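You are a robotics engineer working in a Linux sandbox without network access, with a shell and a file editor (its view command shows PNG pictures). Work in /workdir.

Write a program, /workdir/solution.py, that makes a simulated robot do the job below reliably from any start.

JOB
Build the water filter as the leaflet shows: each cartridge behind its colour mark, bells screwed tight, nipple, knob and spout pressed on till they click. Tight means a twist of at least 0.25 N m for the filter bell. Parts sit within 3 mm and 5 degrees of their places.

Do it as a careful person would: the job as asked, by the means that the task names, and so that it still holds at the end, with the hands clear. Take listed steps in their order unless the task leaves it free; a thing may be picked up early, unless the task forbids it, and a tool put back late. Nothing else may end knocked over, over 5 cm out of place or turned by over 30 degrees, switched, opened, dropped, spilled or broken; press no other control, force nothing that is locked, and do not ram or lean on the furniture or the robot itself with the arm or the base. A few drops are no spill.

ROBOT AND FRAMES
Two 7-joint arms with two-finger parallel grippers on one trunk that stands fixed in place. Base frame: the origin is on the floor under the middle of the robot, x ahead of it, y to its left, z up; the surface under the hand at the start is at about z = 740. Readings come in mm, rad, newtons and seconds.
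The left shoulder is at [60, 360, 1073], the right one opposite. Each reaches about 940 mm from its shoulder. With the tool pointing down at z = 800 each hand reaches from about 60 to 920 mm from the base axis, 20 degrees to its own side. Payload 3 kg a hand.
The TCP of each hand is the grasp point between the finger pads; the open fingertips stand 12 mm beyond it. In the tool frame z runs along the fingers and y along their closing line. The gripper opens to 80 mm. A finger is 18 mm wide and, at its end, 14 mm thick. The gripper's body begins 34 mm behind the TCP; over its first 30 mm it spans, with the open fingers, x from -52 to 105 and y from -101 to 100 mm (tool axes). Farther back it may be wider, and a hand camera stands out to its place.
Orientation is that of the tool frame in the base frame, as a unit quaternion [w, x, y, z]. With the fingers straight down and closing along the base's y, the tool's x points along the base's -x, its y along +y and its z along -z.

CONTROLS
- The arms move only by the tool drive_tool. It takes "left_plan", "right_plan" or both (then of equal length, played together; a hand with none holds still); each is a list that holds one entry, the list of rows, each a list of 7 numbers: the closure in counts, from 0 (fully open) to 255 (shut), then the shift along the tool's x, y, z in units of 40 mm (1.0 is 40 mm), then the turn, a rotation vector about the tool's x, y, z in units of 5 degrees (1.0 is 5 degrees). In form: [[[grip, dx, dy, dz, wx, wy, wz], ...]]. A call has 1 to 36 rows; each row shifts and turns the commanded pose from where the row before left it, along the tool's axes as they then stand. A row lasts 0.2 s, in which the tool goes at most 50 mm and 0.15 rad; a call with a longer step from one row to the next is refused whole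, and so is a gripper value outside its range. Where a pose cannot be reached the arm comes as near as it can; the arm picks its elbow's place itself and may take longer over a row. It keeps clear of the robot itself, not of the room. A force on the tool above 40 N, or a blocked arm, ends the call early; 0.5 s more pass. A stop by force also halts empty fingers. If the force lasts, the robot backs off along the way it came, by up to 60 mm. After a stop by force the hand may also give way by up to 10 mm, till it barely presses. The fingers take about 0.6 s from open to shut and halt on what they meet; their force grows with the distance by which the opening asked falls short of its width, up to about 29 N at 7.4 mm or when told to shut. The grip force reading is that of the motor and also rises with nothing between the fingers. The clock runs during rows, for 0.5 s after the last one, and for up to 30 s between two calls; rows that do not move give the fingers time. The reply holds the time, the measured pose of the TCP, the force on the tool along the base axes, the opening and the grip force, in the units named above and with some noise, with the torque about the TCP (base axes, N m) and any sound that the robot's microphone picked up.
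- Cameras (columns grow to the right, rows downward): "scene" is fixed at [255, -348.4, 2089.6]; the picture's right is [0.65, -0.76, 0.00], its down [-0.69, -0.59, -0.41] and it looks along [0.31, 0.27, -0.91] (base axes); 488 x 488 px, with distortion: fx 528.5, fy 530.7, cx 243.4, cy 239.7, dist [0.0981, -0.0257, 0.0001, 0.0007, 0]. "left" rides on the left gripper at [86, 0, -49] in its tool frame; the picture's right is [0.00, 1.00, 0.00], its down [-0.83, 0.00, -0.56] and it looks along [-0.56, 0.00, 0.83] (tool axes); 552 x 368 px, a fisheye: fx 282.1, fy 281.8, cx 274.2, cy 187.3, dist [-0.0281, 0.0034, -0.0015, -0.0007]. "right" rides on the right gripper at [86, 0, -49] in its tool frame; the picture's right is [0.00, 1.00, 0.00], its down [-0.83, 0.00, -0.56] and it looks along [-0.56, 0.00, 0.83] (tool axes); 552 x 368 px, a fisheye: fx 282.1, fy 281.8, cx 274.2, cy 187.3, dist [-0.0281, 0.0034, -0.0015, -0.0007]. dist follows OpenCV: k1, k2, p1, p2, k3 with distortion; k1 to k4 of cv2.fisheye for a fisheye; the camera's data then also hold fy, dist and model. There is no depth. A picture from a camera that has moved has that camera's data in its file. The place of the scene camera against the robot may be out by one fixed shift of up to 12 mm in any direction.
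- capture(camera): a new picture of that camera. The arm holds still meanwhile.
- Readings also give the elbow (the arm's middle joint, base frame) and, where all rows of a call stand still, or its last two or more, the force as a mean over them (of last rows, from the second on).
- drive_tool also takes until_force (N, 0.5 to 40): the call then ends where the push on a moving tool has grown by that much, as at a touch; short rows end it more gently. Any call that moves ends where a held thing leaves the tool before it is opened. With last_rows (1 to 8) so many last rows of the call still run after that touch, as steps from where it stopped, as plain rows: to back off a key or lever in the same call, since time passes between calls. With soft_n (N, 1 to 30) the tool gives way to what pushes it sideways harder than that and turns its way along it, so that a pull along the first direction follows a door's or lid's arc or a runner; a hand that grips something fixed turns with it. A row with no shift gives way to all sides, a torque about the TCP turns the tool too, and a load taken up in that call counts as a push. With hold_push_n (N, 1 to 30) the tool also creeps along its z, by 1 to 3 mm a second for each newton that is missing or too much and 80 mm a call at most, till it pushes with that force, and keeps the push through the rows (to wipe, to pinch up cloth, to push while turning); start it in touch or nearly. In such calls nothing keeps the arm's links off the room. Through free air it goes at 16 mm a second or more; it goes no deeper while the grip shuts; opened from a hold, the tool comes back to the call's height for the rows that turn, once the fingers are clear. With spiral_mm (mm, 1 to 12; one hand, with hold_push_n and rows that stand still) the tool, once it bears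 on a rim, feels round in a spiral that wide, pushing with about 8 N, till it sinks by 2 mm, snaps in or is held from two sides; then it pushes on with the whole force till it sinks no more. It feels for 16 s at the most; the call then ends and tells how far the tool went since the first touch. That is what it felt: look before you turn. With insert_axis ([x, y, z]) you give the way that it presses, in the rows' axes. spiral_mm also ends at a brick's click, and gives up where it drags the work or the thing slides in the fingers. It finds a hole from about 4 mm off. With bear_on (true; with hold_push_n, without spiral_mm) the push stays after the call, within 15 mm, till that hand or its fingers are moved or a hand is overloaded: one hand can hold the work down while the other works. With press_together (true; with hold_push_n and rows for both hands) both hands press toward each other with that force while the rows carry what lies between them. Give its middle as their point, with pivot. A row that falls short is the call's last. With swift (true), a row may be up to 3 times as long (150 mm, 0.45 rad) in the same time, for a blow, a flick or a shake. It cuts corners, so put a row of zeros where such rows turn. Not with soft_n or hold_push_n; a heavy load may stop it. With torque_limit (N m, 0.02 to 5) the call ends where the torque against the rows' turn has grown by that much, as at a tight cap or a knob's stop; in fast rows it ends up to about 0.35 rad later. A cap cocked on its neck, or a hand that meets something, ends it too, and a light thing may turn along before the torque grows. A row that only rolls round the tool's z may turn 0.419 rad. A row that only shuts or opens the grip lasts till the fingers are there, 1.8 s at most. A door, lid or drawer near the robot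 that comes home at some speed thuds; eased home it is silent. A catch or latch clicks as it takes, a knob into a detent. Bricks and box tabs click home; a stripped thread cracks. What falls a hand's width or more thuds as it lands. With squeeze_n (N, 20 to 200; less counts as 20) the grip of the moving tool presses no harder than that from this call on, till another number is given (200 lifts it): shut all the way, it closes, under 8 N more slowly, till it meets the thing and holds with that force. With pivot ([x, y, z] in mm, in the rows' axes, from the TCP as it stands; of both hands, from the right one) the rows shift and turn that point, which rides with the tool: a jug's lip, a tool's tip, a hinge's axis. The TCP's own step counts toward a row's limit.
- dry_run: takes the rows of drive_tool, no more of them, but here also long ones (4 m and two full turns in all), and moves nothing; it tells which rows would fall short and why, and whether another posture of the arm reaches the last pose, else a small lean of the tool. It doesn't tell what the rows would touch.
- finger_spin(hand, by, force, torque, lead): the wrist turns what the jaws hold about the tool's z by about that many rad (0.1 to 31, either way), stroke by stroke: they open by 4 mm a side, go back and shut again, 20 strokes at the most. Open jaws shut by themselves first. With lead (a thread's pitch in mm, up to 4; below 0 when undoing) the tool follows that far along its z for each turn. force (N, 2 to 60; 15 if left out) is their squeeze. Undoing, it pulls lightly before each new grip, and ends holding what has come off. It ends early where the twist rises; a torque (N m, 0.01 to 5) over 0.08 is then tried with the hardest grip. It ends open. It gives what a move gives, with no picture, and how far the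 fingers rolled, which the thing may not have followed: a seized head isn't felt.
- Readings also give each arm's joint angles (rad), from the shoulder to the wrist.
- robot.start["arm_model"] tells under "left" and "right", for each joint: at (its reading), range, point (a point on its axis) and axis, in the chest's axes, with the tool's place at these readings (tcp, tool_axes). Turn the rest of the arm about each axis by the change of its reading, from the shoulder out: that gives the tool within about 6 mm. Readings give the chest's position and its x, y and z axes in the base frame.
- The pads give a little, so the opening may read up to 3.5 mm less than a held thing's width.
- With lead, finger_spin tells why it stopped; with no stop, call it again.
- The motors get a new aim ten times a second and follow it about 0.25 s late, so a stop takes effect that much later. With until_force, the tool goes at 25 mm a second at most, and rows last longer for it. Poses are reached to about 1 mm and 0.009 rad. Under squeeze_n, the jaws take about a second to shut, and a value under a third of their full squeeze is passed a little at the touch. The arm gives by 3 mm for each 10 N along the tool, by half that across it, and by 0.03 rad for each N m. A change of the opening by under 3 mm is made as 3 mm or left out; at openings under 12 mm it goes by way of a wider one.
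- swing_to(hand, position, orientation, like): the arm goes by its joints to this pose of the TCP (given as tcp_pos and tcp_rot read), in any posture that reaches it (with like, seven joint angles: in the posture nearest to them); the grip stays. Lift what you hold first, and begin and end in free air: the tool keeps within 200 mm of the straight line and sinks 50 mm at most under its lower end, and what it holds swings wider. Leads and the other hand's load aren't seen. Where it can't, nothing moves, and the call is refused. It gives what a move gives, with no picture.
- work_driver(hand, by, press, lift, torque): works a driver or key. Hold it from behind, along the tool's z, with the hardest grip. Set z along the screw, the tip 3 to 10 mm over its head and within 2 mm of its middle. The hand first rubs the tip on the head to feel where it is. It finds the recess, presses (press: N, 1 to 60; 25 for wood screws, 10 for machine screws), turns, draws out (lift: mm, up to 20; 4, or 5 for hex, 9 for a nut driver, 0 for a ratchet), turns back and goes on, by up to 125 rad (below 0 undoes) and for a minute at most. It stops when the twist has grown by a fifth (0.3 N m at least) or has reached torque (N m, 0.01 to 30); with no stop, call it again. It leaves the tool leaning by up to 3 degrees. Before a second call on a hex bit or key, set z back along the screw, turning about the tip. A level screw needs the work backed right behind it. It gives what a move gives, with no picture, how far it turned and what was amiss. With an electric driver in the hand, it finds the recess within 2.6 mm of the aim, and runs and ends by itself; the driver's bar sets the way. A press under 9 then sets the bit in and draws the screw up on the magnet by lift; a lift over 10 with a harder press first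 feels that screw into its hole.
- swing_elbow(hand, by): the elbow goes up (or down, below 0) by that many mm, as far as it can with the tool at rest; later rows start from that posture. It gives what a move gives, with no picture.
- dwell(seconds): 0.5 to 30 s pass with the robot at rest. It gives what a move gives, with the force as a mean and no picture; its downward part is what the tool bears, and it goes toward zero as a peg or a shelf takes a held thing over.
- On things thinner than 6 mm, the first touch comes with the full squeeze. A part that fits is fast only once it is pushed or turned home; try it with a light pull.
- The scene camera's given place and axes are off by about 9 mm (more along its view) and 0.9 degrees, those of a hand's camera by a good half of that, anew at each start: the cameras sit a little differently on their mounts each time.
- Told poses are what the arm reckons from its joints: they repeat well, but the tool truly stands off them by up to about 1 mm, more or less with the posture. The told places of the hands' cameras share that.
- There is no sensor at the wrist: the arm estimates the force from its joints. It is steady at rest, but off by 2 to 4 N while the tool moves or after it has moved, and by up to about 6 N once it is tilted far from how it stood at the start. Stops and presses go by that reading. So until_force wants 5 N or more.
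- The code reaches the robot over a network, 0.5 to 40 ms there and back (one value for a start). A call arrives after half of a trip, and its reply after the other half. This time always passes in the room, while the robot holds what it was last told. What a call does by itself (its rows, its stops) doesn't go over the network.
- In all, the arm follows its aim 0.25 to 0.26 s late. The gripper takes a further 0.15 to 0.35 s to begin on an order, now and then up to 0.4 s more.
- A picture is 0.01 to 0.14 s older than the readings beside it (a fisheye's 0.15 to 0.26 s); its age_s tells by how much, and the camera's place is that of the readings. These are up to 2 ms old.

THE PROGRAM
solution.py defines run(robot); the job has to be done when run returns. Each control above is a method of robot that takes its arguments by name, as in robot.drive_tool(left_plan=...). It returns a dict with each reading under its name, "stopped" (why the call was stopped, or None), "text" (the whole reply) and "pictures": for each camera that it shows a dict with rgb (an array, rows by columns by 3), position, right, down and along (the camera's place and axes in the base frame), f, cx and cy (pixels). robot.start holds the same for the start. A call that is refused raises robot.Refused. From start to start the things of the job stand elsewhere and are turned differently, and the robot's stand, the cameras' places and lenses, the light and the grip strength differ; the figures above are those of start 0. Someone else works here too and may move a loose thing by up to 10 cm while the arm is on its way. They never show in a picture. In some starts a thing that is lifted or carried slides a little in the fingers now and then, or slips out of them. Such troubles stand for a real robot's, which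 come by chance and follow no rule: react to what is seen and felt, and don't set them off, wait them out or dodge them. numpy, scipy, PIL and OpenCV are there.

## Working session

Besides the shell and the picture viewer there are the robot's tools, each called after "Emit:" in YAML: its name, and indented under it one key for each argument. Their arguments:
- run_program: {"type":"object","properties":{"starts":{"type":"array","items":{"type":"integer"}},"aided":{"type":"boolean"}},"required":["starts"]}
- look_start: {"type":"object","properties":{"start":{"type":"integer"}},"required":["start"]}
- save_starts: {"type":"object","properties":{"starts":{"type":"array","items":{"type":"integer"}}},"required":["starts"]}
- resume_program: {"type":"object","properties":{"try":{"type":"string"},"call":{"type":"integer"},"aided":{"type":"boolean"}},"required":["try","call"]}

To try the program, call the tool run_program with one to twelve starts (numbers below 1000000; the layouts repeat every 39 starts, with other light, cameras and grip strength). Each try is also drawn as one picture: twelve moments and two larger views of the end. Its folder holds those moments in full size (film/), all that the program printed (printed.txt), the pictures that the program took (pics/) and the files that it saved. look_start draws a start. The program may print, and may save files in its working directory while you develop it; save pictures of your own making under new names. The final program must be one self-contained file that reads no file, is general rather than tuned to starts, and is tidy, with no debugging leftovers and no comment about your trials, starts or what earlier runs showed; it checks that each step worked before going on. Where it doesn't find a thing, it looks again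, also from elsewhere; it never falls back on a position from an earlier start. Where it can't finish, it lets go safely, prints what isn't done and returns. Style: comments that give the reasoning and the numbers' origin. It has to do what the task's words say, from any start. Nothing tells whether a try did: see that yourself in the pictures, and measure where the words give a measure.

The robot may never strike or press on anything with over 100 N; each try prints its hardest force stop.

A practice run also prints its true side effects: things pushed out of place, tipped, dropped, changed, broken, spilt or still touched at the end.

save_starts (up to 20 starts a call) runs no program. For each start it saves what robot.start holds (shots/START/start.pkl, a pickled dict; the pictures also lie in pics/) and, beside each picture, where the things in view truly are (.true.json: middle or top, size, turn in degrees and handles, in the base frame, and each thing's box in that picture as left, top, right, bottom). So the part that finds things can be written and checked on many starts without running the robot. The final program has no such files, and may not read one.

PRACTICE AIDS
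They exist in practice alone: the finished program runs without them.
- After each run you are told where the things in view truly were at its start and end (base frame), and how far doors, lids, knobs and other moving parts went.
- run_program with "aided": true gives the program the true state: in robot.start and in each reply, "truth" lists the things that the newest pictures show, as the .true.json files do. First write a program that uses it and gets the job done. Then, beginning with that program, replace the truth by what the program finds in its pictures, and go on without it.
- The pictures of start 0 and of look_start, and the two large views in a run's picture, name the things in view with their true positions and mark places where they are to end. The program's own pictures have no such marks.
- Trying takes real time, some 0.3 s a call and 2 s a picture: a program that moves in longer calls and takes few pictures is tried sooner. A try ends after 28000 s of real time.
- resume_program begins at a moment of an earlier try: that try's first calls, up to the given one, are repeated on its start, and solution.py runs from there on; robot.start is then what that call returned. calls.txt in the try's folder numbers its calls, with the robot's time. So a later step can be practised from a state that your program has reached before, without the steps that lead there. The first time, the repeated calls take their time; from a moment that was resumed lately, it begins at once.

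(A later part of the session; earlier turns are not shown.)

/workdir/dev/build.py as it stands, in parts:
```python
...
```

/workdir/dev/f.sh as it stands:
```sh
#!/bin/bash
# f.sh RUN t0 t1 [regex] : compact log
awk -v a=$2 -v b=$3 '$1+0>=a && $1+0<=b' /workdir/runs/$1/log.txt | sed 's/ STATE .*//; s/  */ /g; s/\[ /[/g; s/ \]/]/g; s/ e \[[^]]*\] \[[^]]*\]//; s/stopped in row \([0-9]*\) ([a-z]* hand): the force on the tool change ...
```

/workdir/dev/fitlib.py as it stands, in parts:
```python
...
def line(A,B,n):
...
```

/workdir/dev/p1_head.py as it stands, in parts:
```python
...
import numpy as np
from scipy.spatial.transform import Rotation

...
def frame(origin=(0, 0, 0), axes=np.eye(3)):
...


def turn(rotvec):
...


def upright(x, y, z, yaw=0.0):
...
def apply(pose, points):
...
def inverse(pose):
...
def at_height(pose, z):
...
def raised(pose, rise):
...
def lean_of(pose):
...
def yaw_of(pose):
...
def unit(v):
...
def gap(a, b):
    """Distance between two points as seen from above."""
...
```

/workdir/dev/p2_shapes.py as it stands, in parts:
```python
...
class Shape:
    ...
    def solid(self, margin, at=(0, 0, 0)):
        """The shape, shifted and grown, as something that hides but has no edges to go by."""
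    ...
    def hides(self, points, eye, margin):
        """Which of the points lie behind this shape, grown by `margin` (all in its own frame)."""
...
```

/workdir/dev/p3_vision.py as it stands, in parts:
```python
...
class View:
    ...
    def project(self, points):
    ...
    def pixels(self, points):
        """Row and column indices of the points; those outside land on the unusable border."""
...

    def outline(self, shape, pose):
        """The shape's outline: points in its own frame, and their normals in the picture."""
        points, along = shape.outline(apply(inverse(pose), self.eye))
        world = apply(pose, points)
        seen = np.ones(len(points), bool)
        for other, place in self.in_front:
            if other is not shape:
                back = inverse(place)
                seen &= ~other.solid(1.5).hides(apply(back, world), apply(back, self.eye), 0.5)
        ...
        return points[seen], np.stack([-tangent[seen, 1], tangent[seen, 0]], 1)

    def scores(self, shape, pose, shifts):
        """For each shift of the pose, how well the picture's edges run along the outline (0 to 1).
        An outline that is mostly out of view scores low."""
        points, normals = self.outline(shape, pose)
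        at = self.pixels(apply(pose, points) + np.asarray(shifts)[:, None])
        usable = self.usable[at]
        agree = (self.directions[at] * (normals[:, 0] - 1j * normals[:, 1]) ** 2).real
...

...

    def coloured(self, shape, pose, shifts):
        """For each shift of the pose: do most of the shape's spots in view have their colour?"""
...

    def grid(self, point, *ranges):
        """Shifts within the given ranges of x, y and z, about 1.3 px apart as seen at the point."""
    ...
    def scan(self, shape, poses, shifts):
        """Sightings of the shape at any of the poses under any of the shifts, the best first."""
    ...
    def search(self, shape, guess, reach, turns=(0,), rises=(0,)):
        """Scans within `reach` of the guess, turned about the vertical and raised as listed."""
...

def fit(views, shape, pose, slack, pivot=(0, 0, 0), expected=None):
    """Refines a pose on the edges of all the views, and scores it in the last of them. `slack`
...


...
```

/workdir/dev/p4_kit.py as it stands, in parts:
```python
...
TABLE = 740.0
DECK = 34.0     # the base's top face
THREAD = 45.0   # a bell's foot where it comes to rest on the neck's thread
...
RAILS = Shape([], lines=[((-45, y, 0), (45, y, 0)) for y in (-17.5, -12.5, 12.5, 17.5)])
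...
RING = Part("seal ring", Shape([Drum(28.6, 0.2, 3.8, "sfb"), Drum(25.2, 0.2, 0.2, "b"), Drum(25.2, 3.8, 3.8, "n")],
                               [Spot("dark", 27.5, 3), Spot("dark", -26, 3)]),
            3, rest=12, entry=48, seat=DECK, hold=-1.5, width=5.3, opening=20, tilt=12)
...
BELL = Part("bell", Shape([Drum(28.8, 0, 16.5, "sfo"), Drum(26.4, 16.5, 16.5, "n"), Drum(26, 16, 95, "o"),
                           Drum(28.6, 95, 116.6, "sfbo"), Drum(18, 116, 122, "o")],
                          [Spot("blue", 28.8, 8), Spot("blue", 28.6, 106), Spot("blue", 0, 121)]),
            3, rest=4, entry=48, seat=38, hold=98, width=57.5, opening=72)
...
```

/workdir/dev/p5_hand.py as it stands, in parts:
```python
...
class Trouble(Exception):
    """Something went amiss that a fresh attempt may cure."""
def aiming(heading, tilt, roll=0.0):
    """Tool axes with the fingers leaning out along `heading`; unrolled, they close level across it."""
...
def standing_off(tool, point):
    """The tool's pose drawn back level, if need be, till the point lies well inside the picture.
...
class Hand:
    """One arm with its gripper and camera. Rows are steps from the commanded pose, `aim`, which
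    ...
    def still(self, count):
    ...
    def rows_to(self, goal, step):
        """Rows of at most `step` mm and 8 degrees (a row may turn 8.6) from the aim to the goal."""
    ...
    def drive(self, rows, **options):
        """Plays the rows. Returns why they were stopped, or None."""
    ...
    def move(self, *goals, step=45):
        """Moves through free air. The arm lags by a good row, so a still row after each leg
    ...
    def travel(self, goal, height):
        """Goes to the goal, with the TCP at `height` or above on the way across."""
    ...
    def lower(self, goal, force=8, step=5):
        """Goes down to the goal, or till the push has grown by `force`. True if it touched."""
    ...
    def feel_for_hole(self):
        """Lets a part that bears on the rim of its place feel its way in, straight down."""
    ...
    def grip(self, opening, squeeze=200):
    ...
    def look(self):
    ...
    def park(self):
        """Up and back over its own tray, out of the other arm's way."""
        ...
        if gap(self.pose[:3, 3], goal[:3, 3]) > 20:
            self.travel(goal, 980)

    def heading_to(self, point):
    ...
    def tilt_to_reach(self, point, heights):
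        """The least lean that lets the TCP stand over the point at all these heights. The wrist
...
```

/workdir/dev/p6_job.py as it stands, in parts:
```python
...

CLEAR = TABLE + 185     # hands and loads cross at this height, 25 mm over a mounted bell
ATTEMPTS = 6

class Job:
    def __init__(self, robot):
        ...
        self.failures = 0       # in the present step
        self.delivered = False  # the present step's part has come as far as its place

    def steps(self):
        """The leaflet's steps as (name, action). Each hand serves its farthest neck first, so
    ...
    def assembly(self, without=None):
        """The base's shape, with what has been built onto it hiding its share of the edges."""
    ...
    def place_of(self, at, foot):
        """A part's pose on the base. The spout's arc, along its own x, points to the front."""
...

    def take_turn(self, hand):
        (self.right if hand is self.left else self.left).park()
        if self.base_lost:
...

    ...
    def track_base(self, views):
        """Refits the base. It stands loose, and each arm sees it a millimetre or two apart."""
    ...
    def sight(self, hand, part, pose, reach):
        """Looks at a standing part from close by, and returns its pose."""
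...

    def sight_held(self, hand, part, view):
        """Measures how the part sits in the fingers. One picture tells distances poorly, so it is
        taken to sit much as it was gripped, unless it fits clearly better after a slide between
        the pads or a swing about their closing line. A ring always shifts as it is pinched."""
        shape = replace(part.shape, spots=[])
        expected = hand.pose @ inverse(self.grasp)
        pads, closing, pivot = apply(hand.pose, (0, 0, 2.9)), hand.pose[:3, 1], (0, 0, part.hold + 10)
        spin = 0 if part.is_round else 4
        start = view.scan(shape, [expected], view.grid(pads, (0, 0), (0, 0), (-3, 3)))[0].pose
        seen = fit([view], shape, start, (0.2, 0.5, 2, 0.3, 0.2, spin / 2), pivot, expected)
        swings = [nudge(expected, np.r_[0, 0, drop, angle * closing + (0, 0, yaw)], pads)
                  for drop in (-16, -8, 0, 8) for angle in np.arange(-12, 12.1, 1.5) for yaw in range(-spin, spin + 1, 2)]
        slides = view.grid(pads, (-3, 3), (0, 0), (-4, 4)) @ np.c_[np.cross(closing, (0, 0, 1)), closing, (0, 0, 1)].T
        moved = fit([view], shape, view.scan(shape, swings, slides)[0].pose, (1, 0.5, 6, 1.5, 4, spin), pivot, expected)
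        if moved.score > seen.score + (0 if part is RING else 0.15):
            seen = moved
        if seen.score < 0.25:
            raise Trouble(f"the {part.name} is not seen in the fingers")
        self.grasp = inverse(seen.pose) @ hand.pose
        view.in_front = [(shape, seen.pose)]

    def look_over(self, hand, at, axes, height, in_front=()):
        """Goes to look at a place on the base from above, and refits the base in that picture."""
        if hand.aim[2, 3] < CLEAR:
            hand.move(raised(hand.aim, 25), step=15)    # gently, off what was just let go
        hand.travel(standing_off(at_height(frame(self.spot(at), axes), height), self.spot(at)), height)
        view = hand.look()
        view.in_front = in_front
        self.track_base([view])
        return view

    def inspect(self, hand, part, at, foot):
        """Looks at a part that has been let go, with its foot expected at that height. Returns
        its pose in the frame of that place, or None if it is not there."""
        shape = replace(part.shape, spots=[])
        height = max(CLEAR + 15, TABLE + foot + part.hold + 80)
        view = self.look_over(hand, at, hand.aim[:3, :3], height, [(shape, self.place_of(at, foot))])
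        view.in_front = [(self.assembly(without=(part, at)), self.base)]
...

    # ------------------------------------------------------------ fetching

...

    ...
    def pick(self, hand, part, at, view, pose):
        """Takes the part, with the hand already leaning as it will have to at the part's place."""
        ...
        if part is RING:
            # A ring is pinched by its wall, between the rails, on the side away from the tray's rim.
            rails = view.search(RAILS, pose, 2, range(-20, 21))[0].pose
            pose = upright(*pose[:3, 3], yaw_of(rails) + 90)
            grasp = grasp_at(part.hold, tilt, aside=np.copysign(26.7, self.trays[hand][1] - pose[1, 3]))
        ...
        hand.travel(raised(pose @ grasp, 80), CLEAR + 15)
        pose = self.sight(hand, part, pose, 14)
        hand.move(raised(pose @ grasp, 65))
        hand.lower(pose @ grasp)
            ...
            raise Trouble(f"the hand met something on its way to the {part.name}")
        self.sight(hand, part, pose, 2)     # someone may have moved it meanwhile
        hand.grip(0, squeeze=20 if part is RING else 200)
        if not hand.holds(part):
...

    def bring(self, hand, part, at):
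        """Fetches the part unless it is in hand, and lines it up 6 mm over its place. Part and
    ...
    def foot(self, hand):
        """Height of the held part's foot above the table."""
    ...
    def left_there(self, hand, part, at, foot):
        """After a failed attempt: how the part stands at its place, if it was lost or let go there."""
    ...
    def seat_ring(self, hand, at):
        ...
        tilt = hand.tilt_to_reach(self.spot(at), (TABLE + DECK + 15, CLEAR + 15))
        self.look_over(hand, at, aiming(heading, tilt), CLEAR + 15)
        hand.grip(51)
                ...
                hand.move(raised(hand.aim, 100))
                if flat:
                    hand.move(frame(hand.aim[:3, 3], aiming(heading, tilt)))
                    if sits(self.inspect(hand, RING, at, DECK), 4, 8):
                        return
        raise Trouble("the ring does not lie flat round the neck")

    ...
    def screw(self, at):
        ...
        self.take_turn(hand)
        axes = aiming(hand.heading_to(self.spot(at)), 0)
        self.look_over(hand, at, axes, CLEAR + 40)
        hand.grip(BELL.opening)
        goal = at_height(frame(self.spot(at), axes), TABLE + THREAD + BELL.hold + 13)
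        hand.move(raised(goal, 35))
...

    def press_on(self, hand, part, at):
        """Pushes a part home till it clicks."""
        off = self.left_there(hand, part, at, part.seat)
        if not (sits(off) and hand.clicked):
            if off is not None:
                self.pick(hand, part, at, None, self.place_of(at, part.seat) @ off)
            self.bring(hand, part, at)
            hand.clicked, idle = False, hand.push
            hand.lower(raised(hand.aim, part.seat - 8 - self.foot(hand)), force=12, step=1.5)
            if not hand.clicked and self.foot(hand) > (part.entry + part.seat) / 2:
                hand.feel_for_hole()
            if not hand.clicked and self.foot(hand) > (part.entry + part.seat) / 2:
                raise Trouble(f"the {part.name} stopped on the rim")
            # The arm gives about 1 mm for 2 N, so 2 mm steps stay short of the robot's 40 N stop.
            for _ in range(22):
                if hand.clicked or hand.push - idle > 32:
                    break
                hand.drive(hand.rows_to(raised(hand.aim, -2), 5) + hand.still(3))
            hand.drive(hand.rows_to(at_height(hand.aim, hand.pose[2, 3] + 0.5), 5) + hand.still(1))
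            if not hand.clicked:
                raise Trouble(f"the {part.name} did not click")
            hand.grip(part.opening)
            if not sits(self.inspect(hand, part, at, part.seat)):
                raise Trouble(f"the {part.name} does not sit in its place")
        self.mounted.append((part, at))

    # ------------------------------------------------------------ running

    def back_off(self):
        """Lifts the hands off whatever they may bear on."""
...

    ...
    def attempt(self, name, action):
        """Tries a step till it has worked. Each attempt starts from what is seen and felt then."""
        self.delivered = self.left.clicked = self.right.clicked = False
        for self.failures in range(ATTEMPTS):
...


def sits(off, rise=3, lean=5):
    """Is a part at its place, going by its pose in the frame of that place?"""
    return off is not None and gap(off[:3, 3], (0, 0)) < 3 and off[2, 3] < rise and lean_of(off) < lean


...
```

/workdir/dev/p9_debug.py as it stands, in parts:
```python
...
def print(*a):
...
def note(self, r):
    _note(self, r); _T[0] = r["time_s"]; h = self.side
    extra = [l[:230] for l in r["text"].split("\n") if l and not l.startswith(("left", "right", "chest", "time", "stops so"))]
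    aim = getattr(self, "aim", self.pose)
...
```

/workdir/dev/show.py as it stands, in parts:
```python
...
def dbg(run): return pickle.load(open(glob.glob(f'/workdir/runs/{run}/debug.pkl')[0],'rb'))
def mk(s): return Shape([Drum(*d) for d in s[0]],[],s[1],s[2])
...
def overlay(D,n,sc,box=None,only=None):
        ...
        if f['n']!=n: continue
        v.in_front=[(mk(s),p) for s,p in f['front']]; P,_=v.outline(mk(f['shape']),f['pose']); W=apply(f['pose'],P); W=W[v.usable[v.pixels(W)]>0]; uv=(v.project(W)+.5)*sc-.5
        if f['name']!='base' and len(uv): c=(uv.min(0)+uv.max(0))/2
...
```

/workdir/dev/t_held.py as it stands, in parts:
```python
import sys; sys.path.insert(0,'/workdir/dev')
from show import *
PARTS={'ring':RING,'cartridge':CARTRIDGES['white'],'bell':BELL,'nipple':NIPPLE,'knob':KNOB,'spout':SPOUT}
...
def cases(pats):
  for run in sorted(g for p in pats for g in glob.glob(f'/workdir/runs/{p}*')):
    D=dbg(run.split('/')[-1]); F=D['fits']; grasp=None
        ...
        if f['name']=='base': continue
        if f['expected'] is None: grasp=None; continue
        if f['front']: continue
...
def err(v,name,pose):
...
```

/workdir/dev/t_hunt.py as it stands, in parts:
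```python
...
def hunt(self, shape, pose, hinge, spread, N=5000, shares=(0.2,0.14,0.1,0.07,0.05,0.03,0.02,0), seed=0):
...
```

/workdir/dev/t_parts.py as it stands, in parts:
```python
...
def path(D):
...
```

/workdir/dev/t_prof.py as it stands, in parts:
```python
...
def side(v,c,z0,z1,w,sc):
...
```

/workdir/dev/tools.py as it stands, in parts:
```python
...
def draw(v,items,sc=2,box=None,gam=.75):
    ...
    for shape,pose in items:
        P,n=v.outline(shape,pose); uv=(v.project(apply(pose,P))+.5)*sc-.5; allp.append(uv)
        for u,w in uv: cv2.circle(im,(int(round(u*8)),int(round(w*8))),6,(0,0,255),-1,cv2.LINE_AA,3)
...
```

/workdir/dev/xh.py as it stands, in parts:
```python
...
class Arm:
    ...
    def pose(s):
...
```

```bash
cd /workdir; W=190 dev/f.sh 023_start52 495 512; W=190 dev/f.sh 023_start39 108 175 'TOUCH|PRINT|fit ring| 7[89][0-9]\.[0-9]*\] '; W=190 dev/f.sh 023_start53 236 262
```

```text
 497.3 #244 l [785.3 18.3 889.] hd19 tl0 F [-0.13, -1.25, 0.67] o 72.5 g 0.0 ['fingers rolled: 12.689', 'strokes: 7', 'stopped: the twist at the wrist rose to the torque asked for']
 498.0 #245 l [785.3 18.2 889.1] hd19 tl0 F [0.16, -1.79, 0.63] o 72.5 g 0.0 
 500.9 #246 l [785.3 18.2 938.8] hd-23 tl0 F [0.05, -2.98, -0.17] o 72.5 g 0.0 
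 502.6 #247 l [784.3 19.6 955.6] hd-23 tl0 F [-0.37, -1.36, -0.93] o 72.5 g 0.1 
 502.6 fit base v248 sc 0.86 [761.83 18.62 739.89] lean [0. -0.] yaw -89.8 vs exp [-0.39 -0.53 -0.11] [-0. -0. 0.23] | err [0.83 0.62 -0.11] tilt 0 yaw -90.0
 502.6 fit bell v248 sc 0.81 [785.07 18.86 778.09] lean [0.55 -0.08] yaw -179.8 vs exp [0.76 -0.17 0.09] [-0.09 -0.55 -0.] | err [0.64 0.77 0.09] tilt 0 yaw -32.0
 502.6 STEP setting on bell 3 call 248
 503.4 #249 l [784.3 19.6 955.7] hd-23 tl0 F [-0.3, -1.6, -1.1] o 72.5 g 0.1 
 503.4 PRINT setting on bell 3: the left hand fell short of its goal
 507.7 #250 l [480.8 381. 1059.5] hd0 tl0 F [-1.06, -2.2, 1.14] o 72.5 g 0.1 
 509.8 #251 r [594.3 -221.6 1059.5] hd-0 tl0 F [-2.01, 0.46, 1.76] o 72.2 g 0.1 
 109.1 fit ring v70 sc 0.79 [669.93 -11.62 926.28] lean [-0.02 -0.22] yaw -31.5 vs exp [0.06 1.12 1.71] [0.17 0.02 0.] | err [-1.07 0.38 0.28] tilt 2 yaw -124.0
 109.1 fit ring v70 sc 0.86 [671.32 -12.49 925.65] lean [-0.41 0.23] yaw -31.5 vs exp [1.71 1.1 1.09] [-0. -0.55 0.] | err [0.31 -0.49 -0.35] tilt 2 yaw -124.0
 111.3 fit ring v72 sc 0.48 [690.49 -24.49 799.89] lean [-0.01 -0.03] yaw -31.0 vs exp [0.01 -0.17 0.19] [-0.07 0.07 -0.] | err [0.49 -0.49 -0.11] tilt 2 yaw -124.0
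 111.3 fit ring v72 sc 0.49 [690.34 -24.39 799.99] lean [0.71 -0.48] yaw -31.0 vs exp [-0.17 -0.16 0.29] [-0.05 0.92 -0.] | err [0.37 -0.4 -0.01] tilt 2 yaw -124.0
 130.7 #82 r [692.4 -25.7 800.4] hd118 tl0 F [-0.7, -0.4, 2.6] o 51.1 g 0.1 ["TOUCH row 10
 138.8 #86 r [692. -26. 798.8] hd58 tl0 F [-1.0, -0.8, 2.1] o 51.1 g 0.1 ["TOUCH row 11
 147.0 #90 r [691.4 -25.8 797.1] hd-2 tl0 F [-0.1, 0.1, 0.9] o 51.1 g 0.1 ["TOUCH row 12
 148.5 PRINT seal ring 2: the ring does not lie flat round the neck
 157.9 fit ring v96 sc 0.87 [691.43 -25.53 775.04] lean [-0.73 -0.13] yaw -179.4 vs exp [0.55 0.01 1.04] [-0.13 0.73 -0.] | err [1.41 0.47 1.04] tilt 0 yaw -127.0
 173.6 #103 r [692. -24.9 790.6] hd118 tl0 F [-1.52, -2.68, 8.33] o 51.1 g 0.1 
 236.5 #148 l [759.2 179. 824.7] hd-34 tl0 F [-0.24, -0.68, 1.25] o 55.9 g 0.2 
 236.5 fit cartridge v149 sc 0.79 [759.47 179.06 743.95] lean [0. 0.] yaw -34.4 vs exp [-0.31 0.19 -0.08] [-0. -0. -0.] | err [-0.53 0.06 -0.05] tilt 0 yaw -102.0
 238.2 #150 l [759.1 179.1 824.7] hd-34 tl0 F [-0.23, -0.51, 1.3] o 35.3 g 38.2 
 240.2 #151 l [759.2 179.2 850.1] hd-34 tl0 F [-0.67, -0.7, 1.04] o 34.2 g 37.6 
 241.6 #152 l [760.3 179.6 998.2] hd-34 tl1 F [-1.5, 0.2, 0.4] o 0.0 g 26.8 ['stopped in row 4 (left hand): the held thing left the tool; the commanded pose is now the measured one']
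 241.6 PRINT cartridge 2: the left hand was stopped in row 4 (left hand): the held thing left the tool; the commanded pose is now the measured one
 244.2 #153 l [498.9 367.5 1058.8] hd0 tl0 F [-0.62, 0.49, 0.81] o 0.0 g 26.7 
 245.8 #155 l [499.1 367.5 1059.] hd0 tl0 F [0.4, 0.38, 0.46] o 55.9 g 0.2 
 248.7 #156 l [751.4 176. 906.] hd-35 tl0 F [0.14, -0.17, -0.81] o 55.9 g 0.0 
 248.7 fit cartridge v157 sc 0.80 [755.88 174.38 743.96] lean [0. 0.] yaw -34.8 vs exp [1.15 -0.12 -0.04] [-0. -0. 0.] | err [-0.12 0.38 -0.04] tilt 0 yaw -109.0
 249.9 #158 l [755.4 174.4 889.8] hd-35 tl0 F [-0.01, 0.29, -0.09] o 55.9 g 0.0 
 253.4 #159 l [755.8 174.8 825.4] hd-35 tl0 F [-0.49, 0.88, 1.58] o 55.9 g 0.1 
 253.4 fit cartridge v160 sc 0.81 [755.91 174.26 743.88] lean [0. 0.] yaw -34.8 vs exp [0.09 -0.08 -0.09] [-0. -0. -0.] | err [-0.09 0.26 -0.12] tilt 0 yaw -109.0
 255.1 #161 l [755.7 174.7 825.5] hd-35 tl0 F [-0.55, 0.87, 1.75] o 34.6 g 38.1 
 256.6 #162 l [755.9 174.5 850.4] hd-35 tl0 F [-1.16, -0.92, -0.71] o 34.6 g 38.2 
 259.6 #163 l [675.3 -25.5 1005.9] hd-32 tl0 F [-1.44, 0.27, 0.29] o 34.6 g 38.4 
 259.6 fit cartridge v164 sc 0.75 [674.7 -26.41 924.28] lean [0.53 0.37] yaw -32.2 vs exp [0.12 -0.96 -0.08] [-0.5 -0.08 0.] | err [0.14 -0.11 0.28] tilt 1 yaw -106.0
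 259.6 fit cartridge v164 sc 0.76 [674.75 -26.52 924.36] lean [0.19 0.67] yaw -32.2 vs exp [0.22 -1.02 -0.01] [-0.57 -0.53 0.] | err [-0.1 0.04 0.35] tilt 1 yaw -106.0
 259.6 fit base v164 sc 0.91 [665.02 -32.1 740.16] lean [0. 0.] yaw -90.8 vs exp [-0.61 0.23 0.16] [0. -0. -0.03] | err [-0.98 -0.1 0.16] tilt 0 yaw -91.0
 261.8 #165 l [690.6 -31.4 892.2] hd-32 tl1 F [0.64, -0.14, 0.47] o 34.6 g 37.8 
 261.8 fit cartridge v166 sc 0.75 [690.7 -31.65 810.49] lean [-0.07 -0.11] yaw -31.7 vs exp [-0.28 -0.24 -0.09] [-0.1 0.11 0.] | err [-0.36 0.25 -0.51] tilt 0 yaw -106.0
 261.8 fit cartridge v166 sc 0.75 [690.65 -31.64 810.57] lean [-0.32 0.07] yaw -31.7 vs exp [-0.32 -0.25 -0.] [-0.11 -0.2 0.] | err [-0.62 0.41 -0.43] tilt 0 yaw -106.0
 261.8 fit base v166 sc 0.87 [665.25 -32.37 740.01] lean [0. 0.] yaw -90.8 vs exp [0.27 0.23 0.01] [0. -0. 0.04] | err [-0.75 -0.37 0.01] tilt 0 yaw -91.0
```

```bash
cd /workdir; ls runs/023_start52; grep -n -E "^ *(24[7-9]|250)\b" runs/023_start52/calls.txt | cut -c1-400; grep -E "#(247|249|250) " runs/023_start52/log.txt; tail -5 runs/023_start52/printed.txt
```

```text
calls.txt
debug.pkl
film
film.png
log.txt
pics
printed.txt
solution.py
247:247 502.6 s drive_tool
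248:248 502.6 s capture
249:249 503.4 s drive_tool
250:250 507.7 s drive_tool
 502.6   #247 l [784.3  19.6 955.6] hd-23 tl0 e [-1.83  0.88 -0.4 ] [ 0.   -0.    0.11] F [-0.37, -1.36, -0.93] o 72.5 g 0.1 
 503.4   #249 l [784.3  19.6 955.7] hd-23 tl0 e [ 304.3 -360.4 -104.3] [  0.12   0.35 -23.07] F [-0.3, -1.6, -1.1] o 72.5 g 0.1 
 507.7   #250 l [ 480.8  381.  1059.5] hd0 tl0 e [ 0.8  1.  -0.5] [-0.23  0.11  0.  ] F [-1.06, -2.2, 1.14] o 72.5 g 0.1 
153 seal ring 1: the hand met something on its way to the seal ring
503 setting on bell 3: the left hand fell short of its goal
747 The filter is built.
end 750 s, 366 calls
```

```bash
cd /workdir; cat > dev/x_txt.py <<'EOF'

_n0 = Hand.note
def _n1(self, r):
    if not hasattr(self, "aim"): return _n0(self, r)
    open("text.txt", "a").write(r["text"] + "\nSTOPPED %r\n\n" % r["stopped"]); return _n0(self, r)
Hand.note = _n1
EOF
python3 dev/build.py "from=023_start52:setting on bell 3" "stop=screwing bell 3" extra=x_txt.py
```

```text
resume at call 248
1111 lines
```

Emit:
resume_program:
  try: "023_start52"
  call: 248
  aided: true

```text
start 52: the program ran to its end; ended at 539 s after 23 calls; force stops 0; side effects: none; picture: runs/024_start52/film.png
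truly, at the start (base frame, mm): filter base middle [761.0, 17.0, 769.0], turned -89.0 degrees; seal ring middle [674.0, 449.0, 754.0], turned -93.0 degrees; sediment cartridge middle [856.0, 350.0, 792.0], turned -93.0 degrees; seal ring middle [668.0, 361.0, 754.0], turned -93.0 degrees; carbon cartridge middle [851.0, 262.0, 792.0], turned -93.0 degrees; seal ring middle [663.0, 273.0, 754.0], turned -93.0 degrees; ceramic cartridge middle [861.0, 438.0, 792.0], turned -93.0 degrees; filter bell middle [843.0, -208.0, 804.0], turned -84.0 degrees; filter bell middle [852.0, -295.0, 804.0], turned -84.0 degrees; filter bell middle [861.0, -383.0, 804.0], turned -84.0 degrees; hose nipple middle [762.0, 285.0, 770.0], turned -93.0 degrees; swan spout middle [703.0, -363.0, 817.0], turned 6.0 degrees; tap knob middle [671.0, -244.0, 755.0], turned -84.0 degrees; aluminium tray middle [766.0, 355.0, 749.0], turned -93.0 degrees; baking tray middle [768.0, -304.0, 749.0], turned -84.0 degrees
truly, at the end (base frame, mm): filter base middle [761.0, 18.0, 769.0], turned -90.0 degrees; seal ring middle [785.0, -67.0, 776.0], turned -126.0 degrees; sediment cartridge middle [785.0, 104.0, 822.0], turned -118.0 degrees; seal ring middle [785.0, 18.0, 776.0], turned -129.0 degrees; carbon cartridge middle [785.0, 19.0, 822.0], turned -92.0 degrees; seal ring middle [786.0, 104.0, 776.0], turned -110.0 degrees; ceramic cartridge middle [786.0, -67.0, 822.0], turned -155.0 degrees; filter bell middle [785.0, -68.0, 845.0], turned -63.0 degrees; filter bell middle [785.0, 18.0, 838.0], turned -32.0 degrees; filter bell middle [785.0, 104.0, 838.0], turned -25.0 degrees; hose nipple middle [762.0, 285.0, 770.0], turned -93.0 degrees; swan spout middle [703.0, -363.0, 817.0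], turned 6.0 degrees; tap knob middle [671.0, -244.0, 755.0], turned -84.0 degrees; baking tray middle [768.0, -304.0, 749.0], turned -84.0 degrees; filter leaflet middle [1056.0, 16.0, 873.0], turned -90.0 degrees; aluminium tray middle [766.0, 355.0, 749.0], turned -93.0 degrees
504 setting on bell 3: the left hand fell short of its goal
end 538 s, 22 calls
```

```bash
cd /workdir; head -50 runs/024_start52/text.txt | cut -c1-400
```

```text
time_s: 504.4
left_tcp_pos: [784.3, 19.8, 955.7]
left_tcp_rot: [-0.003, 0.2, 0.98, 0.001]
left_wrist_force: [-0.4, -1.6, -1.0]
left_moment: [0.01, -0.06, 0.16]
left_opening: 72.5
left_grasp_force: 0.0
left_joint angles: [0.428, 1.204, 0.042, 0.44, -0.04, 1.504, 0.042]
left_elbow: [354.0, 221.9, 1109.1]
left hand out of reach, approached as far as the arm can: row 1 (row 1: the arm is stretched; short by 25.0 mm and 0.0 rad)
right_tcp_pos: [480.8, -379.6, 1060.8]
right_tcp_rot: [0.002, -0.001, 1.0, -0.001]
right_wrist_force: [-1.1, -0.9, 1.9]
right_moment: [0.01, -0.16, -0.22]
right_opening: 72.2
right_grasp_force: 0.1
right_joint angles: [0.012, -0.374, -0.054, 2.492, -0.026, 1.019, -0.028]
right_elbow: [20.9, -365.1, 1396.8]
left joints allow a turn about the tool's z of: [3.665, -2.094]
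chest position: [-0.1, 0.1, 1072.7]
chest axes: [[1.0, 0.0, 0.0], [0.0, 1.0, 0.0], [0.0, 0.0, 1.0]]
STOPPED None

time_s: 508.7
left_tcp_pos: [480.4, 381.2, 1059.3]
left_tcp_rot: [-0.001, 0.0, 1.0, -0.002]
left_wrist_force: [-0.1, -1.8, -0.2]
left_mean force: [0.02, -1.05, -0.15]
left_moment: [0.0, 0.04, 0.24]
left_opening: 72.5
left_grasp_force: 0.1
left_joint angles: [0.131, -0.375, -0.173, 2.491, -0.07, 1.023, 0.005]
left_elbow: [22.2, 379.0, 1397.0]
right_tcp_pos: [480.7, -379.9, 1060.9]
right_tcp_rot: [0.002, -0.001, 1.0, -0.001]
right_wrist_force: [1.0, 0.7, 1.7]
right_mean force: [-0.14, 0.67, 1.83]
right_moment: [-0.16, 0.2, -0.13]
right_opening: 72.2
right_grasp_force: 0.1
right_joint angles: [0.01, -0.374, -0.056, 2.492, -0.026, 1.021, -0.03]
right_elbow: [20.9, -365.1, 1396.8]
left joints allow a turn about the tool's z of: [4.363, -2.269]
chest position: [-0.2, 0.2, 1072.7]
chest axes: [[1.0, 0.0001, 0.0], [-0.0001, 1.0, -0.0001], [0.0, 0.0001, 1.0]]
STOPPED None

time_s: 510.6
left_tcp_pos: [480.6, 381.0, 1059.2]
left_tcp_rot: [-0.001, 0.0, 1.0, -0.002]
```

```bash
cd /workdir; cp -r dev /tmp/dev_023; python3 - <<'EOF'
p='dev/p3_vision.py'; s=open(p).read()
old=s[s.index("    def scores(self, shape, pose, shifts):"):s.index("    def coloured(")]
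new='''    def agreement(self, points, normals, blur=0.0):
        """For each outline in the stack, how well the picture's edges run along it (0 to 1).
        An outline that is mostly out of view scores low."""
        at = self.pixels(points)
        usable = self.usable[at]
        directions = gaussian_filter(self.directions, blur)[at]
        agree = (directions * (normals[..., 0] - 1j * normals[..., 1]) ** 2).real
        return (agree * usable).sum(1) / np.maximum(usable.sum(1), max(0.5 * points.shape[1], 12))

    def scores(self, shape, pose, shifts):
        points, _, normals = self.outline(shape, pose)
        return self.agreement(apply(pose, points) + np.asarray(shifts)[:, None], normals)

    def score(self, shape, pose):
        return float(self.scores(shape, pose, [(0, 0, 0)])[0])

'''
s=s.replace(old,new)
old=s[s.index("    def outline(self, shape, pose):"):s.index("    def agreement(")]
new='''    def normals(self, points, along):
        tangent = unit(self.project(points + 0.1 * along) - self.project(points))
        return tangent[..., ::-1] * (-1, 1)

    def outline(self, shape, pose):
        """The shape's outline: points and directions in its own frame, and normals in the picture."""
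        points, along = shape.outline(apply(inverse(pose), self.eye))
        world = apply(pose, points)
        seen = np.ones(len(points), bool)
        for other, place in self.in_front:
            if other is not shape:
                back = inverse(place)
                seen &= ~other.solid(1.5).hides(apply(back, world), apply(back, self.eye), 0.5)
        return points[seen], along[seen], self.normals(world[seen], along[seen] @ pose[:3, :3].T)

'''
s=s.replace(old,new)
s=s.replace('''        points, normals = self.outline(shape, pose)
        world = apply(pose, points)
        keep''','''        points, _, normals = self.outline(shape, pose)
        world = apply(pose, points)
        keep''')
s=s.replace('''def fit(views, shape''','''def hunt(views, shape, pose, hinge, low, high):
    """The pose that fits best among those shifted along and turned about the axes of `hinge`
    within these bounds. That is too many for a grid, so the best of some random draws are
    scattered afresh, ever more finely, on ever sharper edges."""
    chance, low, high = np.random.default_rng(0), np.array(low), np.array(high)
    local = inverse(hinge) @ pose
    outlines = [view.outline(shape, pose)[:2] for view in views]
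    twists = chance.uniform(low, high, (10000, 6))
    for scatter in (0.1, 0.07, 0.05, 0.035, 0.025, 0.015, 0.01, 0.0):
        axes = (hinge[:3, :3] @ turn(twists[:, 3:])).transpose(0, 2, 1)
        origins = apply(hinge, twists[:, None, :3])
        scores = 0
        for view, (points, along) in zip(views, outlines):
            world = apply(local, points) @ axes + origins
            scores = scores + view.agreement(world, view.normals(world, along @ local[:3, :3].T @ axes), 30 * scatter)
        best = twists[np.argsort(-scores)[:40]]
        twists = np.clip(chance.normal(best.repeat(30, 0), scatter * (high - low)), low, high)
    return hinge @ frame(best[0, :3], turn(best[0, 3:])) @ local


def fit(views, shape''')
open(p,'w').write(s)
p='dev/p1_head.py'; s=open(p).read()
s=s.replace("from scipy.spatial","from scipy.ndimage import gaussian_filter\nfrom scipy.spatial")
open(p,'w').write(s)
for p in ('dev/show.py','dev/tools.py'):
    s=open(p).read(); s=s.replace("P,_=v.outline(mk(f['shape']),f['pose'])","P=v.outline(mk(f['shape']),f['pose'])[0]").replace("P,n=v.outline(shape,pose)","P,_,n=v.outline(shape,pose)"); open(p,'w').write(s)
EOF
python3 -c "
import scipy,numpy as np,time; print(scipy.__version__)
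from scipy.ndimage import gaussian_filter
a=(np.random.rand(368,552)+1j).astype(np.complex64)
for b in (0,1,3):
    t=time.time(); gaussian_filter(a,b); print(time.time()-t)"
cat > dev/t_h3.py <<'EOF'
import sys; sys.path.insert(0,'/workdir/dev')
from t_held import *
import time
np.set_printoptions(precision=1,floatmode='fixed',sign=' ')
C={}
for run,f,v,expected,b in cases(sys.argv[1:]):
    if f['name']=='spout': continue
    C.setdefault((run,f['n']),[]).append((f,v))
R={}
for (run,n),L in C.items():
    if len(L)!=2: continue
    (t,v),(m,_)=L; name=t['name']; part=PARTS[name]; shape=replace(part.shape,spots=[]); pv=(0,0,part.hold+10); expected=t['expected']
    hinge=upright(*apply(v.tool,(0,0,2.9)),np.degrees(np.arctan2(-v.tool[0,1],v.tool[1,1])))
    t0=time.time()
    s=fit([v],shape,hunt([v],shape,expected,hinge,(-3,-1,-20,-2,-14,0),(3,1,4,2,14,0)),(1,.5,6,1.5,4,0),pv,expected)
    mg=0 if name=='ring' else .15
    old=m['pose'] if m['score']>t['score']+mg else t['pose']; new=s.pose if s.score>t['score']+mg else t['pose']
    eo,tl=err(v,name,old); en,_=err(v,name,new)
    R.setdefault(name,[]).append(np.r_[eo,lean_of(old)-tl,en,lean_of(new)-tl,t['score'],m['score'],s.score,time.time()-t0])
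    if np.abs(eo-en).max()>1.5 or (name!='ring' and s.score>t['score']+mg): print(run,n,name,'%.2f %.2f %.2f'%(t['score'],m['score'],s.score),eo,'%.1f'%lean_of(old),en,'%.1f'%lean_of(new),tl)
for n,r in R.items():
    r=np.array(r); print(n,len(r),'old',r[:,:4].mean(0),r[:,:4].std(0),'new',r[:,4:8].mean(0),r[:,4:8].std(0),(100*r[:,8:11].mean(0)),r[:,11].mean())
EOF
python3 dev/t_h3.py 021 022 023
```

```text
1.16.1
0.00037384033203125
0.002782106399536133
0.005368709564208984
/022_start9 74 ring 0.88 0.88 0.88 [-2.2  0.2  1.3] 0.3 [-0.6  1.1  0.3] 0.7 1
023_start51 42 ring 0.35 0.58 0.63 [ 0.1  1.2 -0.6] 4.9 [ 0.6  1.4  0.9] 1.6 2
023_start51 283 nipple 0.57 0.80 0.80 [ 1.4  0.3 -0.3] 2.0 [ 1.7  0.3 -0.4] 2.5 1
023_start52 293 nipple 0.65 0.84 0.84 [ 1.6  0.7  0.2] 2.6 [ 1.6  0.7  0.2] 2.5 1
ring 96 old [-0.1  0.4  0.9 -0.0] [ 0.7  0.7  0.5  0.7] new [-0.1  0.4  0.9 -0.0] [ 0.7  0.7  0.5  0.5] [ 69.9  76.3  76.7] 1.2929939801494281
cartridge 72 old [ 0.7  0.4  0.1  0.1] [ 0.8  0.8  0.6  0.4] new [ 0.7  0.4  0.1  0.1] [ 0.8  0.8  0.6  0.4] [ 79.4  77.4  76.2] 0.8980597953001658
bell 72 old [ 0.1 -0.2 -0.7  0.1] [ 0.8  0.5  0.5  0.3] new [ 0.1 -0.2 -0.7  0.1] [ 0.8  0.5  0.5  0.3] [ 77.9  79.5  79.1] 0.7854505181312561
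nipple 24 old [ 0.1  0.4  0.5 -0.6] [ 0.9  0.6  0.5  0.9] new [ 0.1  0.4  0.5 -0.6] [ 0.9  0.6  0.6  0.9] [ 73.2  78.8  77.8] 0.49277471502621967
knob 24 old [ 0.5 -0.1  0.9 -0.0] [ 0.8  0.5  0.4  0.4] new [ 0.5 -0.1  0.9 -0.0] [ 0.8  0.5  0.4  0.4] [ 81.7  83.8  83.1] 0.46255173285802204
```

```bash
cd /workdir; cat > dev/t_ring2.py <<'EOF'
import sys; sys.path.insert(0,'/workdir/dev')
from t_held import *
np.set_printoptions(precision=1,floatmode='fixed',sign=' ')
R=[];Z=[]
rng=np.random.default_rng(0)
for run in sorted(g for p in sys.argv[1:] for g in glob.glob(f'/workdir/runs/{p}*')):
    D=dbg(run.split('/')[-1]); F=[f for f in D['fits'] if f['name']=='ring' and f['expected'] is None]; ns=sorted(D['views'])
    for a,b in zip(F,F[1:]):
        if b['n']-a['n']!=3: continue
        sv=view(D,ns[ns.index(a['n'])-1]); va=view(D,a['n']); vb=view(D,b['n']); shape=replace(RING.shape,spots=[])
        s=fit([sv],shape,sv.search(shape,a['pose'],14)[0].pose,(5,5,.2,0,0,0))
        z=fit([sv],shape,s.pose,(20,20,20,0,0,0)); 
        low=fit([sv],shape,sv.search(shape,raised(s.pose,-8),14)[0].pose,(5,5,.2,0,0,0))
        rl=sv.search(RAILS,s.pose,2,range(-20,21))[0].score
        Z.append([z.pose[2,3]-752,100*(s.score-low.score),100*rl])
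        def sc(v,p): return fit([v],shape,v.search(shape,p,2)[0].pose,(5,5,.2,0,0,0)).score
        an=rng.uniform(0,6.28); off=frame((25*np.cos(an),25*np.sin(an),0))@s.pose
        R.append([sc(va,s.pose),sc(vb,s.pose),sc(va,off),sc(vb,off)])
R=np.array(R)*100; Z=np.array(Z)
print(np.percentile(R,[0,3,10,50,90,97,100],axis=0).T); print(np.percentile(Z,[0,3,10,50,90,97,100],axis=0).T)
EOF
python3 dev/t_ring2.py 021 022 023
```

```text
[[ 34.8  39.5  41.2  53.2  63.5  66.4  69.0]
 [ 11.4  24.4  27.3  37.3  43.7  45.1  46.8]
 [-10.8  -8.2  -6.5   3.3  12.7  15.3  16.5]
 [ -2.7   1.8   3.4  16.3  30.7  39.1  46.0]]
[[ -3.9  -3.6  -2.7  -0.6   1.3   1.8   2.4]
 [ -2.4  -2.1  -1.5  -0.4   0.8   1.1   1.5]
 [-26.6 -22.0 -18.4 -13.6  -9.2  -7.9  -6.7]]
```

```bash
cd /workdir; cat > dev/t_ring3.py <<'EOF'
import sys; sys.path.insert(0,'/workdir/dev')
from t_held import *
np.set_printoptions(precision=1,floatmode='fixed',sign=' ')
Z=[]
for run in sorted(g for p in sys.argv[1:] for g in glob.glob(f'/workdir/runs/{p}*')):
    D=dbg(run.split('/')[-1]); F=[f for f in D['fits'] if f['name']=='ring' and f['expected'] is None]; ns=sorted(D['views'])
    for a,b in zip(F,F[1:]):
        if b['n']-a['n']!=3: continue
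        sv=view(D,ns[ns.index(a['n'])-1]); shape=replace(RING.shape,spots=[])
        s=fit([sv],shape,sv.search(shape,a['pose'],14)[0].pose,(5,5,.2,0,0,0)); p=upright(*s.pose[:3,3],-90)
        h=sv.search(RAILS,p,2,range(-20,21))[0]; h2=sv.search(RAILS,p,12,range(-20,21))[0]
        T=[t for t in sv.truth if 'alum' in t['name'] or 'tray' in t['name']]; T=max(T,key=lambda t:t['centre'][1])
        Z.append([100*h.score,100*h2.score,yaw_of(h.pose)-T['yaw'],yaw_of(h2.pose)-T['yaw'],apply(inverse(p),h2.pose[:3,3])[1]]+[100*sv.search(RAILS,p@frame((0,d,0)),2,range(-20,21))[0].score for d in (15,30,70)])
print(np.percentile(Z,[0,3,10,50,90,97,100],axis=0).T)
EOF
python3 dev/t_ring3.py 021 022 023; grep -h -E "left the tool|slipped|missed" runs/*/log.txt | grep PRINT | cut -c1-150; grep -l -E "left the tool" runs/*/log.txt runs/*/printed.txt | head -20
```

```text
[[36.3 36.7 38.3 46.0 59.8 63.0 64.8]
 [48.8 49.2 51.2 57.0 64.4 66.1 68.5]
 [-4.0 -4.0 -3.0  2.0  4.0  5.0  6.0]
 [-3.0 -2.0 -1.0  0.0  2.0  2.0  3.0]
 [-7.7 -7.5 -7.3 -3.6  1.7  1.7  1.8]
 [ 8.1 11.4 12.7 18.6 26.6 27.9 30.2]
 [ 5.2  6.4  8.4 21.6 31.3 33.5 34.7]
 [-7.1 -6.7 -5.6  2.4  8.7  9.9 13.4]]
 239.8 PRINT setting on bell 1: the right hand was stopped in row 5 (right hand): the held thing left the tool; the commanded pose is now the measured
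 246.1 PRINT setting on bell 1: the right hand was stopped in row 4 (right hand): the held thing left the tool; the commanded pose is now the measured
 241.6 PRINT cartridge 2: the left hand was stopped in row 4 (left hand): the held thing left the tool; the commanded pose is now the measured one
runs/018_start1/log.txt
runs/018_start2/log.txt
runs/023_start53/log.txt
runs/008_start0/printed.txt
runs/018_start1/printed.txt
runs/018_start2/printed.txt
runs/023_start53/printed.txt
```

```bash
cd /workdir; python3 - <<'EOF'
p='dev/p6_job.py'; s=open(p).read()
def sub(a,b,new,incl=False):
    global s
    i=s.index(a); j=s.index(b,i); s=s[:i]+new+s[j:]
def rep(a,b):
    global s
    assert s.count(a)==1,(s.count(a),a); s=s.replace(a,b)
sub("    def sight_held(","    def look_over(",'''    def sight_held(self, hand, part, view):
        """Measures how the part sits in the fingers. One picture tells distances poorly, so it is
        taken to sit much as it was gripped, unless it fits clearly better after a slide between
        the pads or a swing about their closing line. A ring always shifts as it is pinched."""
        shape = replace(part.shape, spots=[])
        expected = hand.pose @ inverse(self.grasp)
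        pads, pivot = apply(hand.pose, (0, 0, 2.9)), (0, 0, part.hold + 10)
        hinge = upright(*pads, np.degrees(np.arctan2(-hand.pose[0, 1], hand.pose[1, 1])))
        start = view.scan(shape, [expected], view.grid(pads, (0, 0), (0, 0), (-3, 3)))[0].pose
        seen = moved = fit([view], shape, start, (0.2, 0.5, 2, 0.3, 0.2, 0 if part.is_round else 2), pivot, expected)
        if part.is_round:
            start = hunt([view], shape, expected, hinge, (-3, -1, -20, -2, -14, 0), (3, 1, 4, 2, 14, 0))
            moved = fit([view], shape, start, (1, 0.5, 6, 1.5, 4, 0), pivot, expected)
        elif seen.score < 0.55:
            # Once the pads are on its bend the spout swings and turns as well, and the mirror
            # images in its chrome pass for edges: that takes a second picture, from the side.
            views = [self.look_from_beside(hand), view]
            start = hunt(views, shape, expected, hinge, (-14, -2, -30, -3, -35, -16), (14, 2, 5, 3, 35, 16))
            moved = fit(views, shape, start, (1, 1, 1, 2, 2, 2), pivot)
        if moved.score > seen.score + (0 if part is RING else 0.15):
            seen = moved
        if seen.score < 0.25:
            raise Trouble(f"the {part.name} is not seen in the fingers")
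        self.grasp = inverse(seen.pose) @ hand.pose
        view.in_front = [(shape, seen.pose)]

    def look_from_beside(self, hand):
        """The other hand's picture of what this one holds, from 240 mm away."""
        other = self.other(hand)
        heading = -65 * other.outward
        other.grip(80)
        other.travel(frame(hand.pose[:3, 3] + turn([0, 0, heading]) @ (-240, 0, 40), aiming(heading, 40)), CLEAR + 15)
        view = other.look()
        other.park()
        return view

''')
sub("    def look_over(","    # ------------------------------------------------------------ fetching",'''    def look_over(self, hand, at, height, swing=0, in_front=()):
        """Goes to look at a place on the base from above, and refits the base in that picture."""
        spot = self.spot(at)
        axes = aiming(hand.heading_to(spot) + swing, hand.tilt_to_reach(spot, (height,)))
        if hand.aim[2, 3] < CLEAR:
            hand.move(raised(hand.aim, 25), step=15)    # gently, off what was just let go
        hand.travel(standing_off(at_height(frame(spot, axes), height), spot), height)
        view = hand.look()
        view.in_front = in_front
        self.track_base([view])
        return view

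    def inspect(self, hand, part, at, foot, rise=14):
        """Looks at a part that has been let go, with its foot expected at that height or up to
        `rise` above it. Returns its pose in the frame of that place, or None if it is not there."""
        shape = replace(part.shape, spots=[])
        height = max(CLEAR + 15, TABLE + foot + part.hold + 80)
        view = self.look_over(hand, at, height, (0, 25, -25)[self.failures % 3], [(shape, self.place_of(at, foot))])
        view.in_front = [(self.assembly(without=(part, at)), self.base)]
        place, spin = self.place_of(at, foot), 0 if part.is_round else 12
        start = hunt([view], shape, place, place, (-1, -1, part.seat - foot - 1, -1, -1, -spin), (1, 1, rise, 1, 1, spin))
        seen = fit([view], shape, start, (0.5, 0.5, rise / 2, 2, 2, spin), expected=place)
        return inverse(place) @ seen.pose if seen.score > 0.3 else None

''')
rep('''    def take_turn(self, hand):
        (self.right if hand is self.left else self.left).park()''','''    def other(self, hand):
        return self.right if hand is self.left else self.left

    def take_turn(self, hand):
        self.other(hand).park()''')
rep('''            # A ring is pinched by its wall, between the rails, on the side away from the tray's rim.
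''','''            # A ring is pinched by its wall, between the rails, on the side away from the tray's rim.
            pose = fit([view], part.shape, pose, (5, 5, 0.2, 0, 0, 0)).pose
''')
rep('''        pose = self.sight(hand, part, pose, 14)
''','''        # Someone may move it meanwhile, so it is looked at on the way down. A black ring is then
        # in the hand's shadow: that tells whether it is there, but the picture from afar tells where.
        if part is RING:
            self.sight(hand, part, pose, 2)
        else:
            pose = self.sight(hand, part, pose, 14)
''')
rep('''        self.sight(hand, part, pose, 2)     # someone may have moved it meanwhile
''','''        if part is not RING:
            self.sight(hand, part, pose, 2)
''')
rep("self.look_over(hand, at, aiming(heading, tilt), CLEAR + 15)","self.look_over(hand, at, CLEAR + 15)")
rep('''                if flat:
                    hand.move(frame(hand.aim[:3, 3], aiming(heading, tilt)))
                    if sits(self.inspect(hand, RING, at, DECK), 4, 8):
                        return
''','''                if flat and sits(self.inspect(hand, RING, at, DECK), 4, 8):
                    return
''')
rep('''        axes = aiming(hand.heading_to(self.spot(at)), 0)
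        self.look_over(hand, at, axes, CLEAR + 40)
''','''        self.look_over(hand, at, CLEAR + 40)
''')
rep("goal = at_height(frame(self.spot(at), axes), TABLE + THREAD + BELL.hold + 13)","goal = at_height(frame(self.spot(at), aiming(hand.heading_to(self.spot(at)), 0)), TABLE + THREAD + BELL.hold + 13)")
sub("    def press_on(","    # ------------------------------------------------------------ running",'''    def press_on(self, hand, part, at):
        """Pushes a part home till it clicks."""
        if not self.snapped:
            off = self.left_there(hand, part, at, part.seat)
            if off is not None:
                self.pick(hand, part, at, None, self.place_of(at, part.seat) @ off)
            self.bring(hand, part, at)
            hand.clicked, idle = False, hand.push
            hand.lower(raised(hand.aim, part.seat - 8 - self.foot(hand)), force=12, step=1.5)
            if not hand.clicked and self.foot(hand) > (part.entry + part.seat) / 2:
                hand.feel_for_hole()
            if not hand.clicked and self.foot(hand) > (part.entry + part.seat) / 2:
                raise Trouble(f"the {part.name} stopped on the rim")
            # The arm gives about 1 mm for 2 N, so 2 mm steps stay short of the robot's 40 N stop.
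            for _ in range(22):
                if hand.clicked or hand.push - idle > 32:
                    break
                hand.drive(hand.rows_to(raised(hand.aim, -2), 5) + hand.still(3))
            hand.drive(hand.rows_to(at_height(hand.aim, hand.pose[2, 3] + 0.5), 5) + hand.still(1))
            if not hand.clicked:
                raise Trouble(f"the {part.name} did not click")
            self.snapped = True
            hand.grip(part.opening)
        self.take_turn(hand)
        if not sits(self.inspect(hand, part, at, part.seat, rise=1)):
            raise Trouble(f"the {part.name} is not seen in its place")
        self.mounted.append((part, at))

''')
rep("self.delivered = self.left.clicked = self.right.clicked = False","self.delivered = self.snapped = False")
rep('''        self.delivered = False  # the present step's part has come as far as its place
''','''        self.delivered = False  # the present step's part has come as far as its place
        self.snapped = False    # and has clicked home
''')
rep('''    return off is not None and gap(off[:3, 3], (0, 0)) < 3 and off[2, 3] < rise and lean_of(off) < lean
''','''    if off is None:
        return False
    return gap(off[:3, 3], (0, 0)) < 3 and off[2, 3] < rise and lean_of(off) < lean and abs(yaw_of(off)) < 5
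''')
rep('''CLEAR = TABLE + 185     # hands and loads cross at this height, 25 mm over a mounted bell
''','')
open(p,'w').write(s)
p='dev/p4_kit.py'; s=open(p).read()
rep("DECK = 34.0 ","CLEAR = TABLE + 185     # hands and loads cross at this height, 25 mm over a mounted bell\nDECK = 34.0 ")
open(p,'w').write(s)
p='dev/p5_hand.py'; s=open(p).read()
rep("self.travel(goal, 980)","self.travel(goal, CLEAR + 15)")
open(p,'w').write(s)
p='dev/p9_debug.py'; s=open(p).read()
rep('''if l and not l.startswith(("left", "right", "chest", "time", "stops so"))]''','''if l and not l.startswith(("left_", "right_", "left joints", "right joints", "chest", "time", "stops so"))]''')
open(p,'w').write(s)
EOF
python3 dev/build.py "from=023_start53:spout";  python3 dev/build.py "from=023_start48:spout" ; python3 dev/build.py "from=023_start53:spout"
```

```text
resume at call 341
1162 lines
resume at call 326
1162 lines
resume at call 341
1162 lines
```

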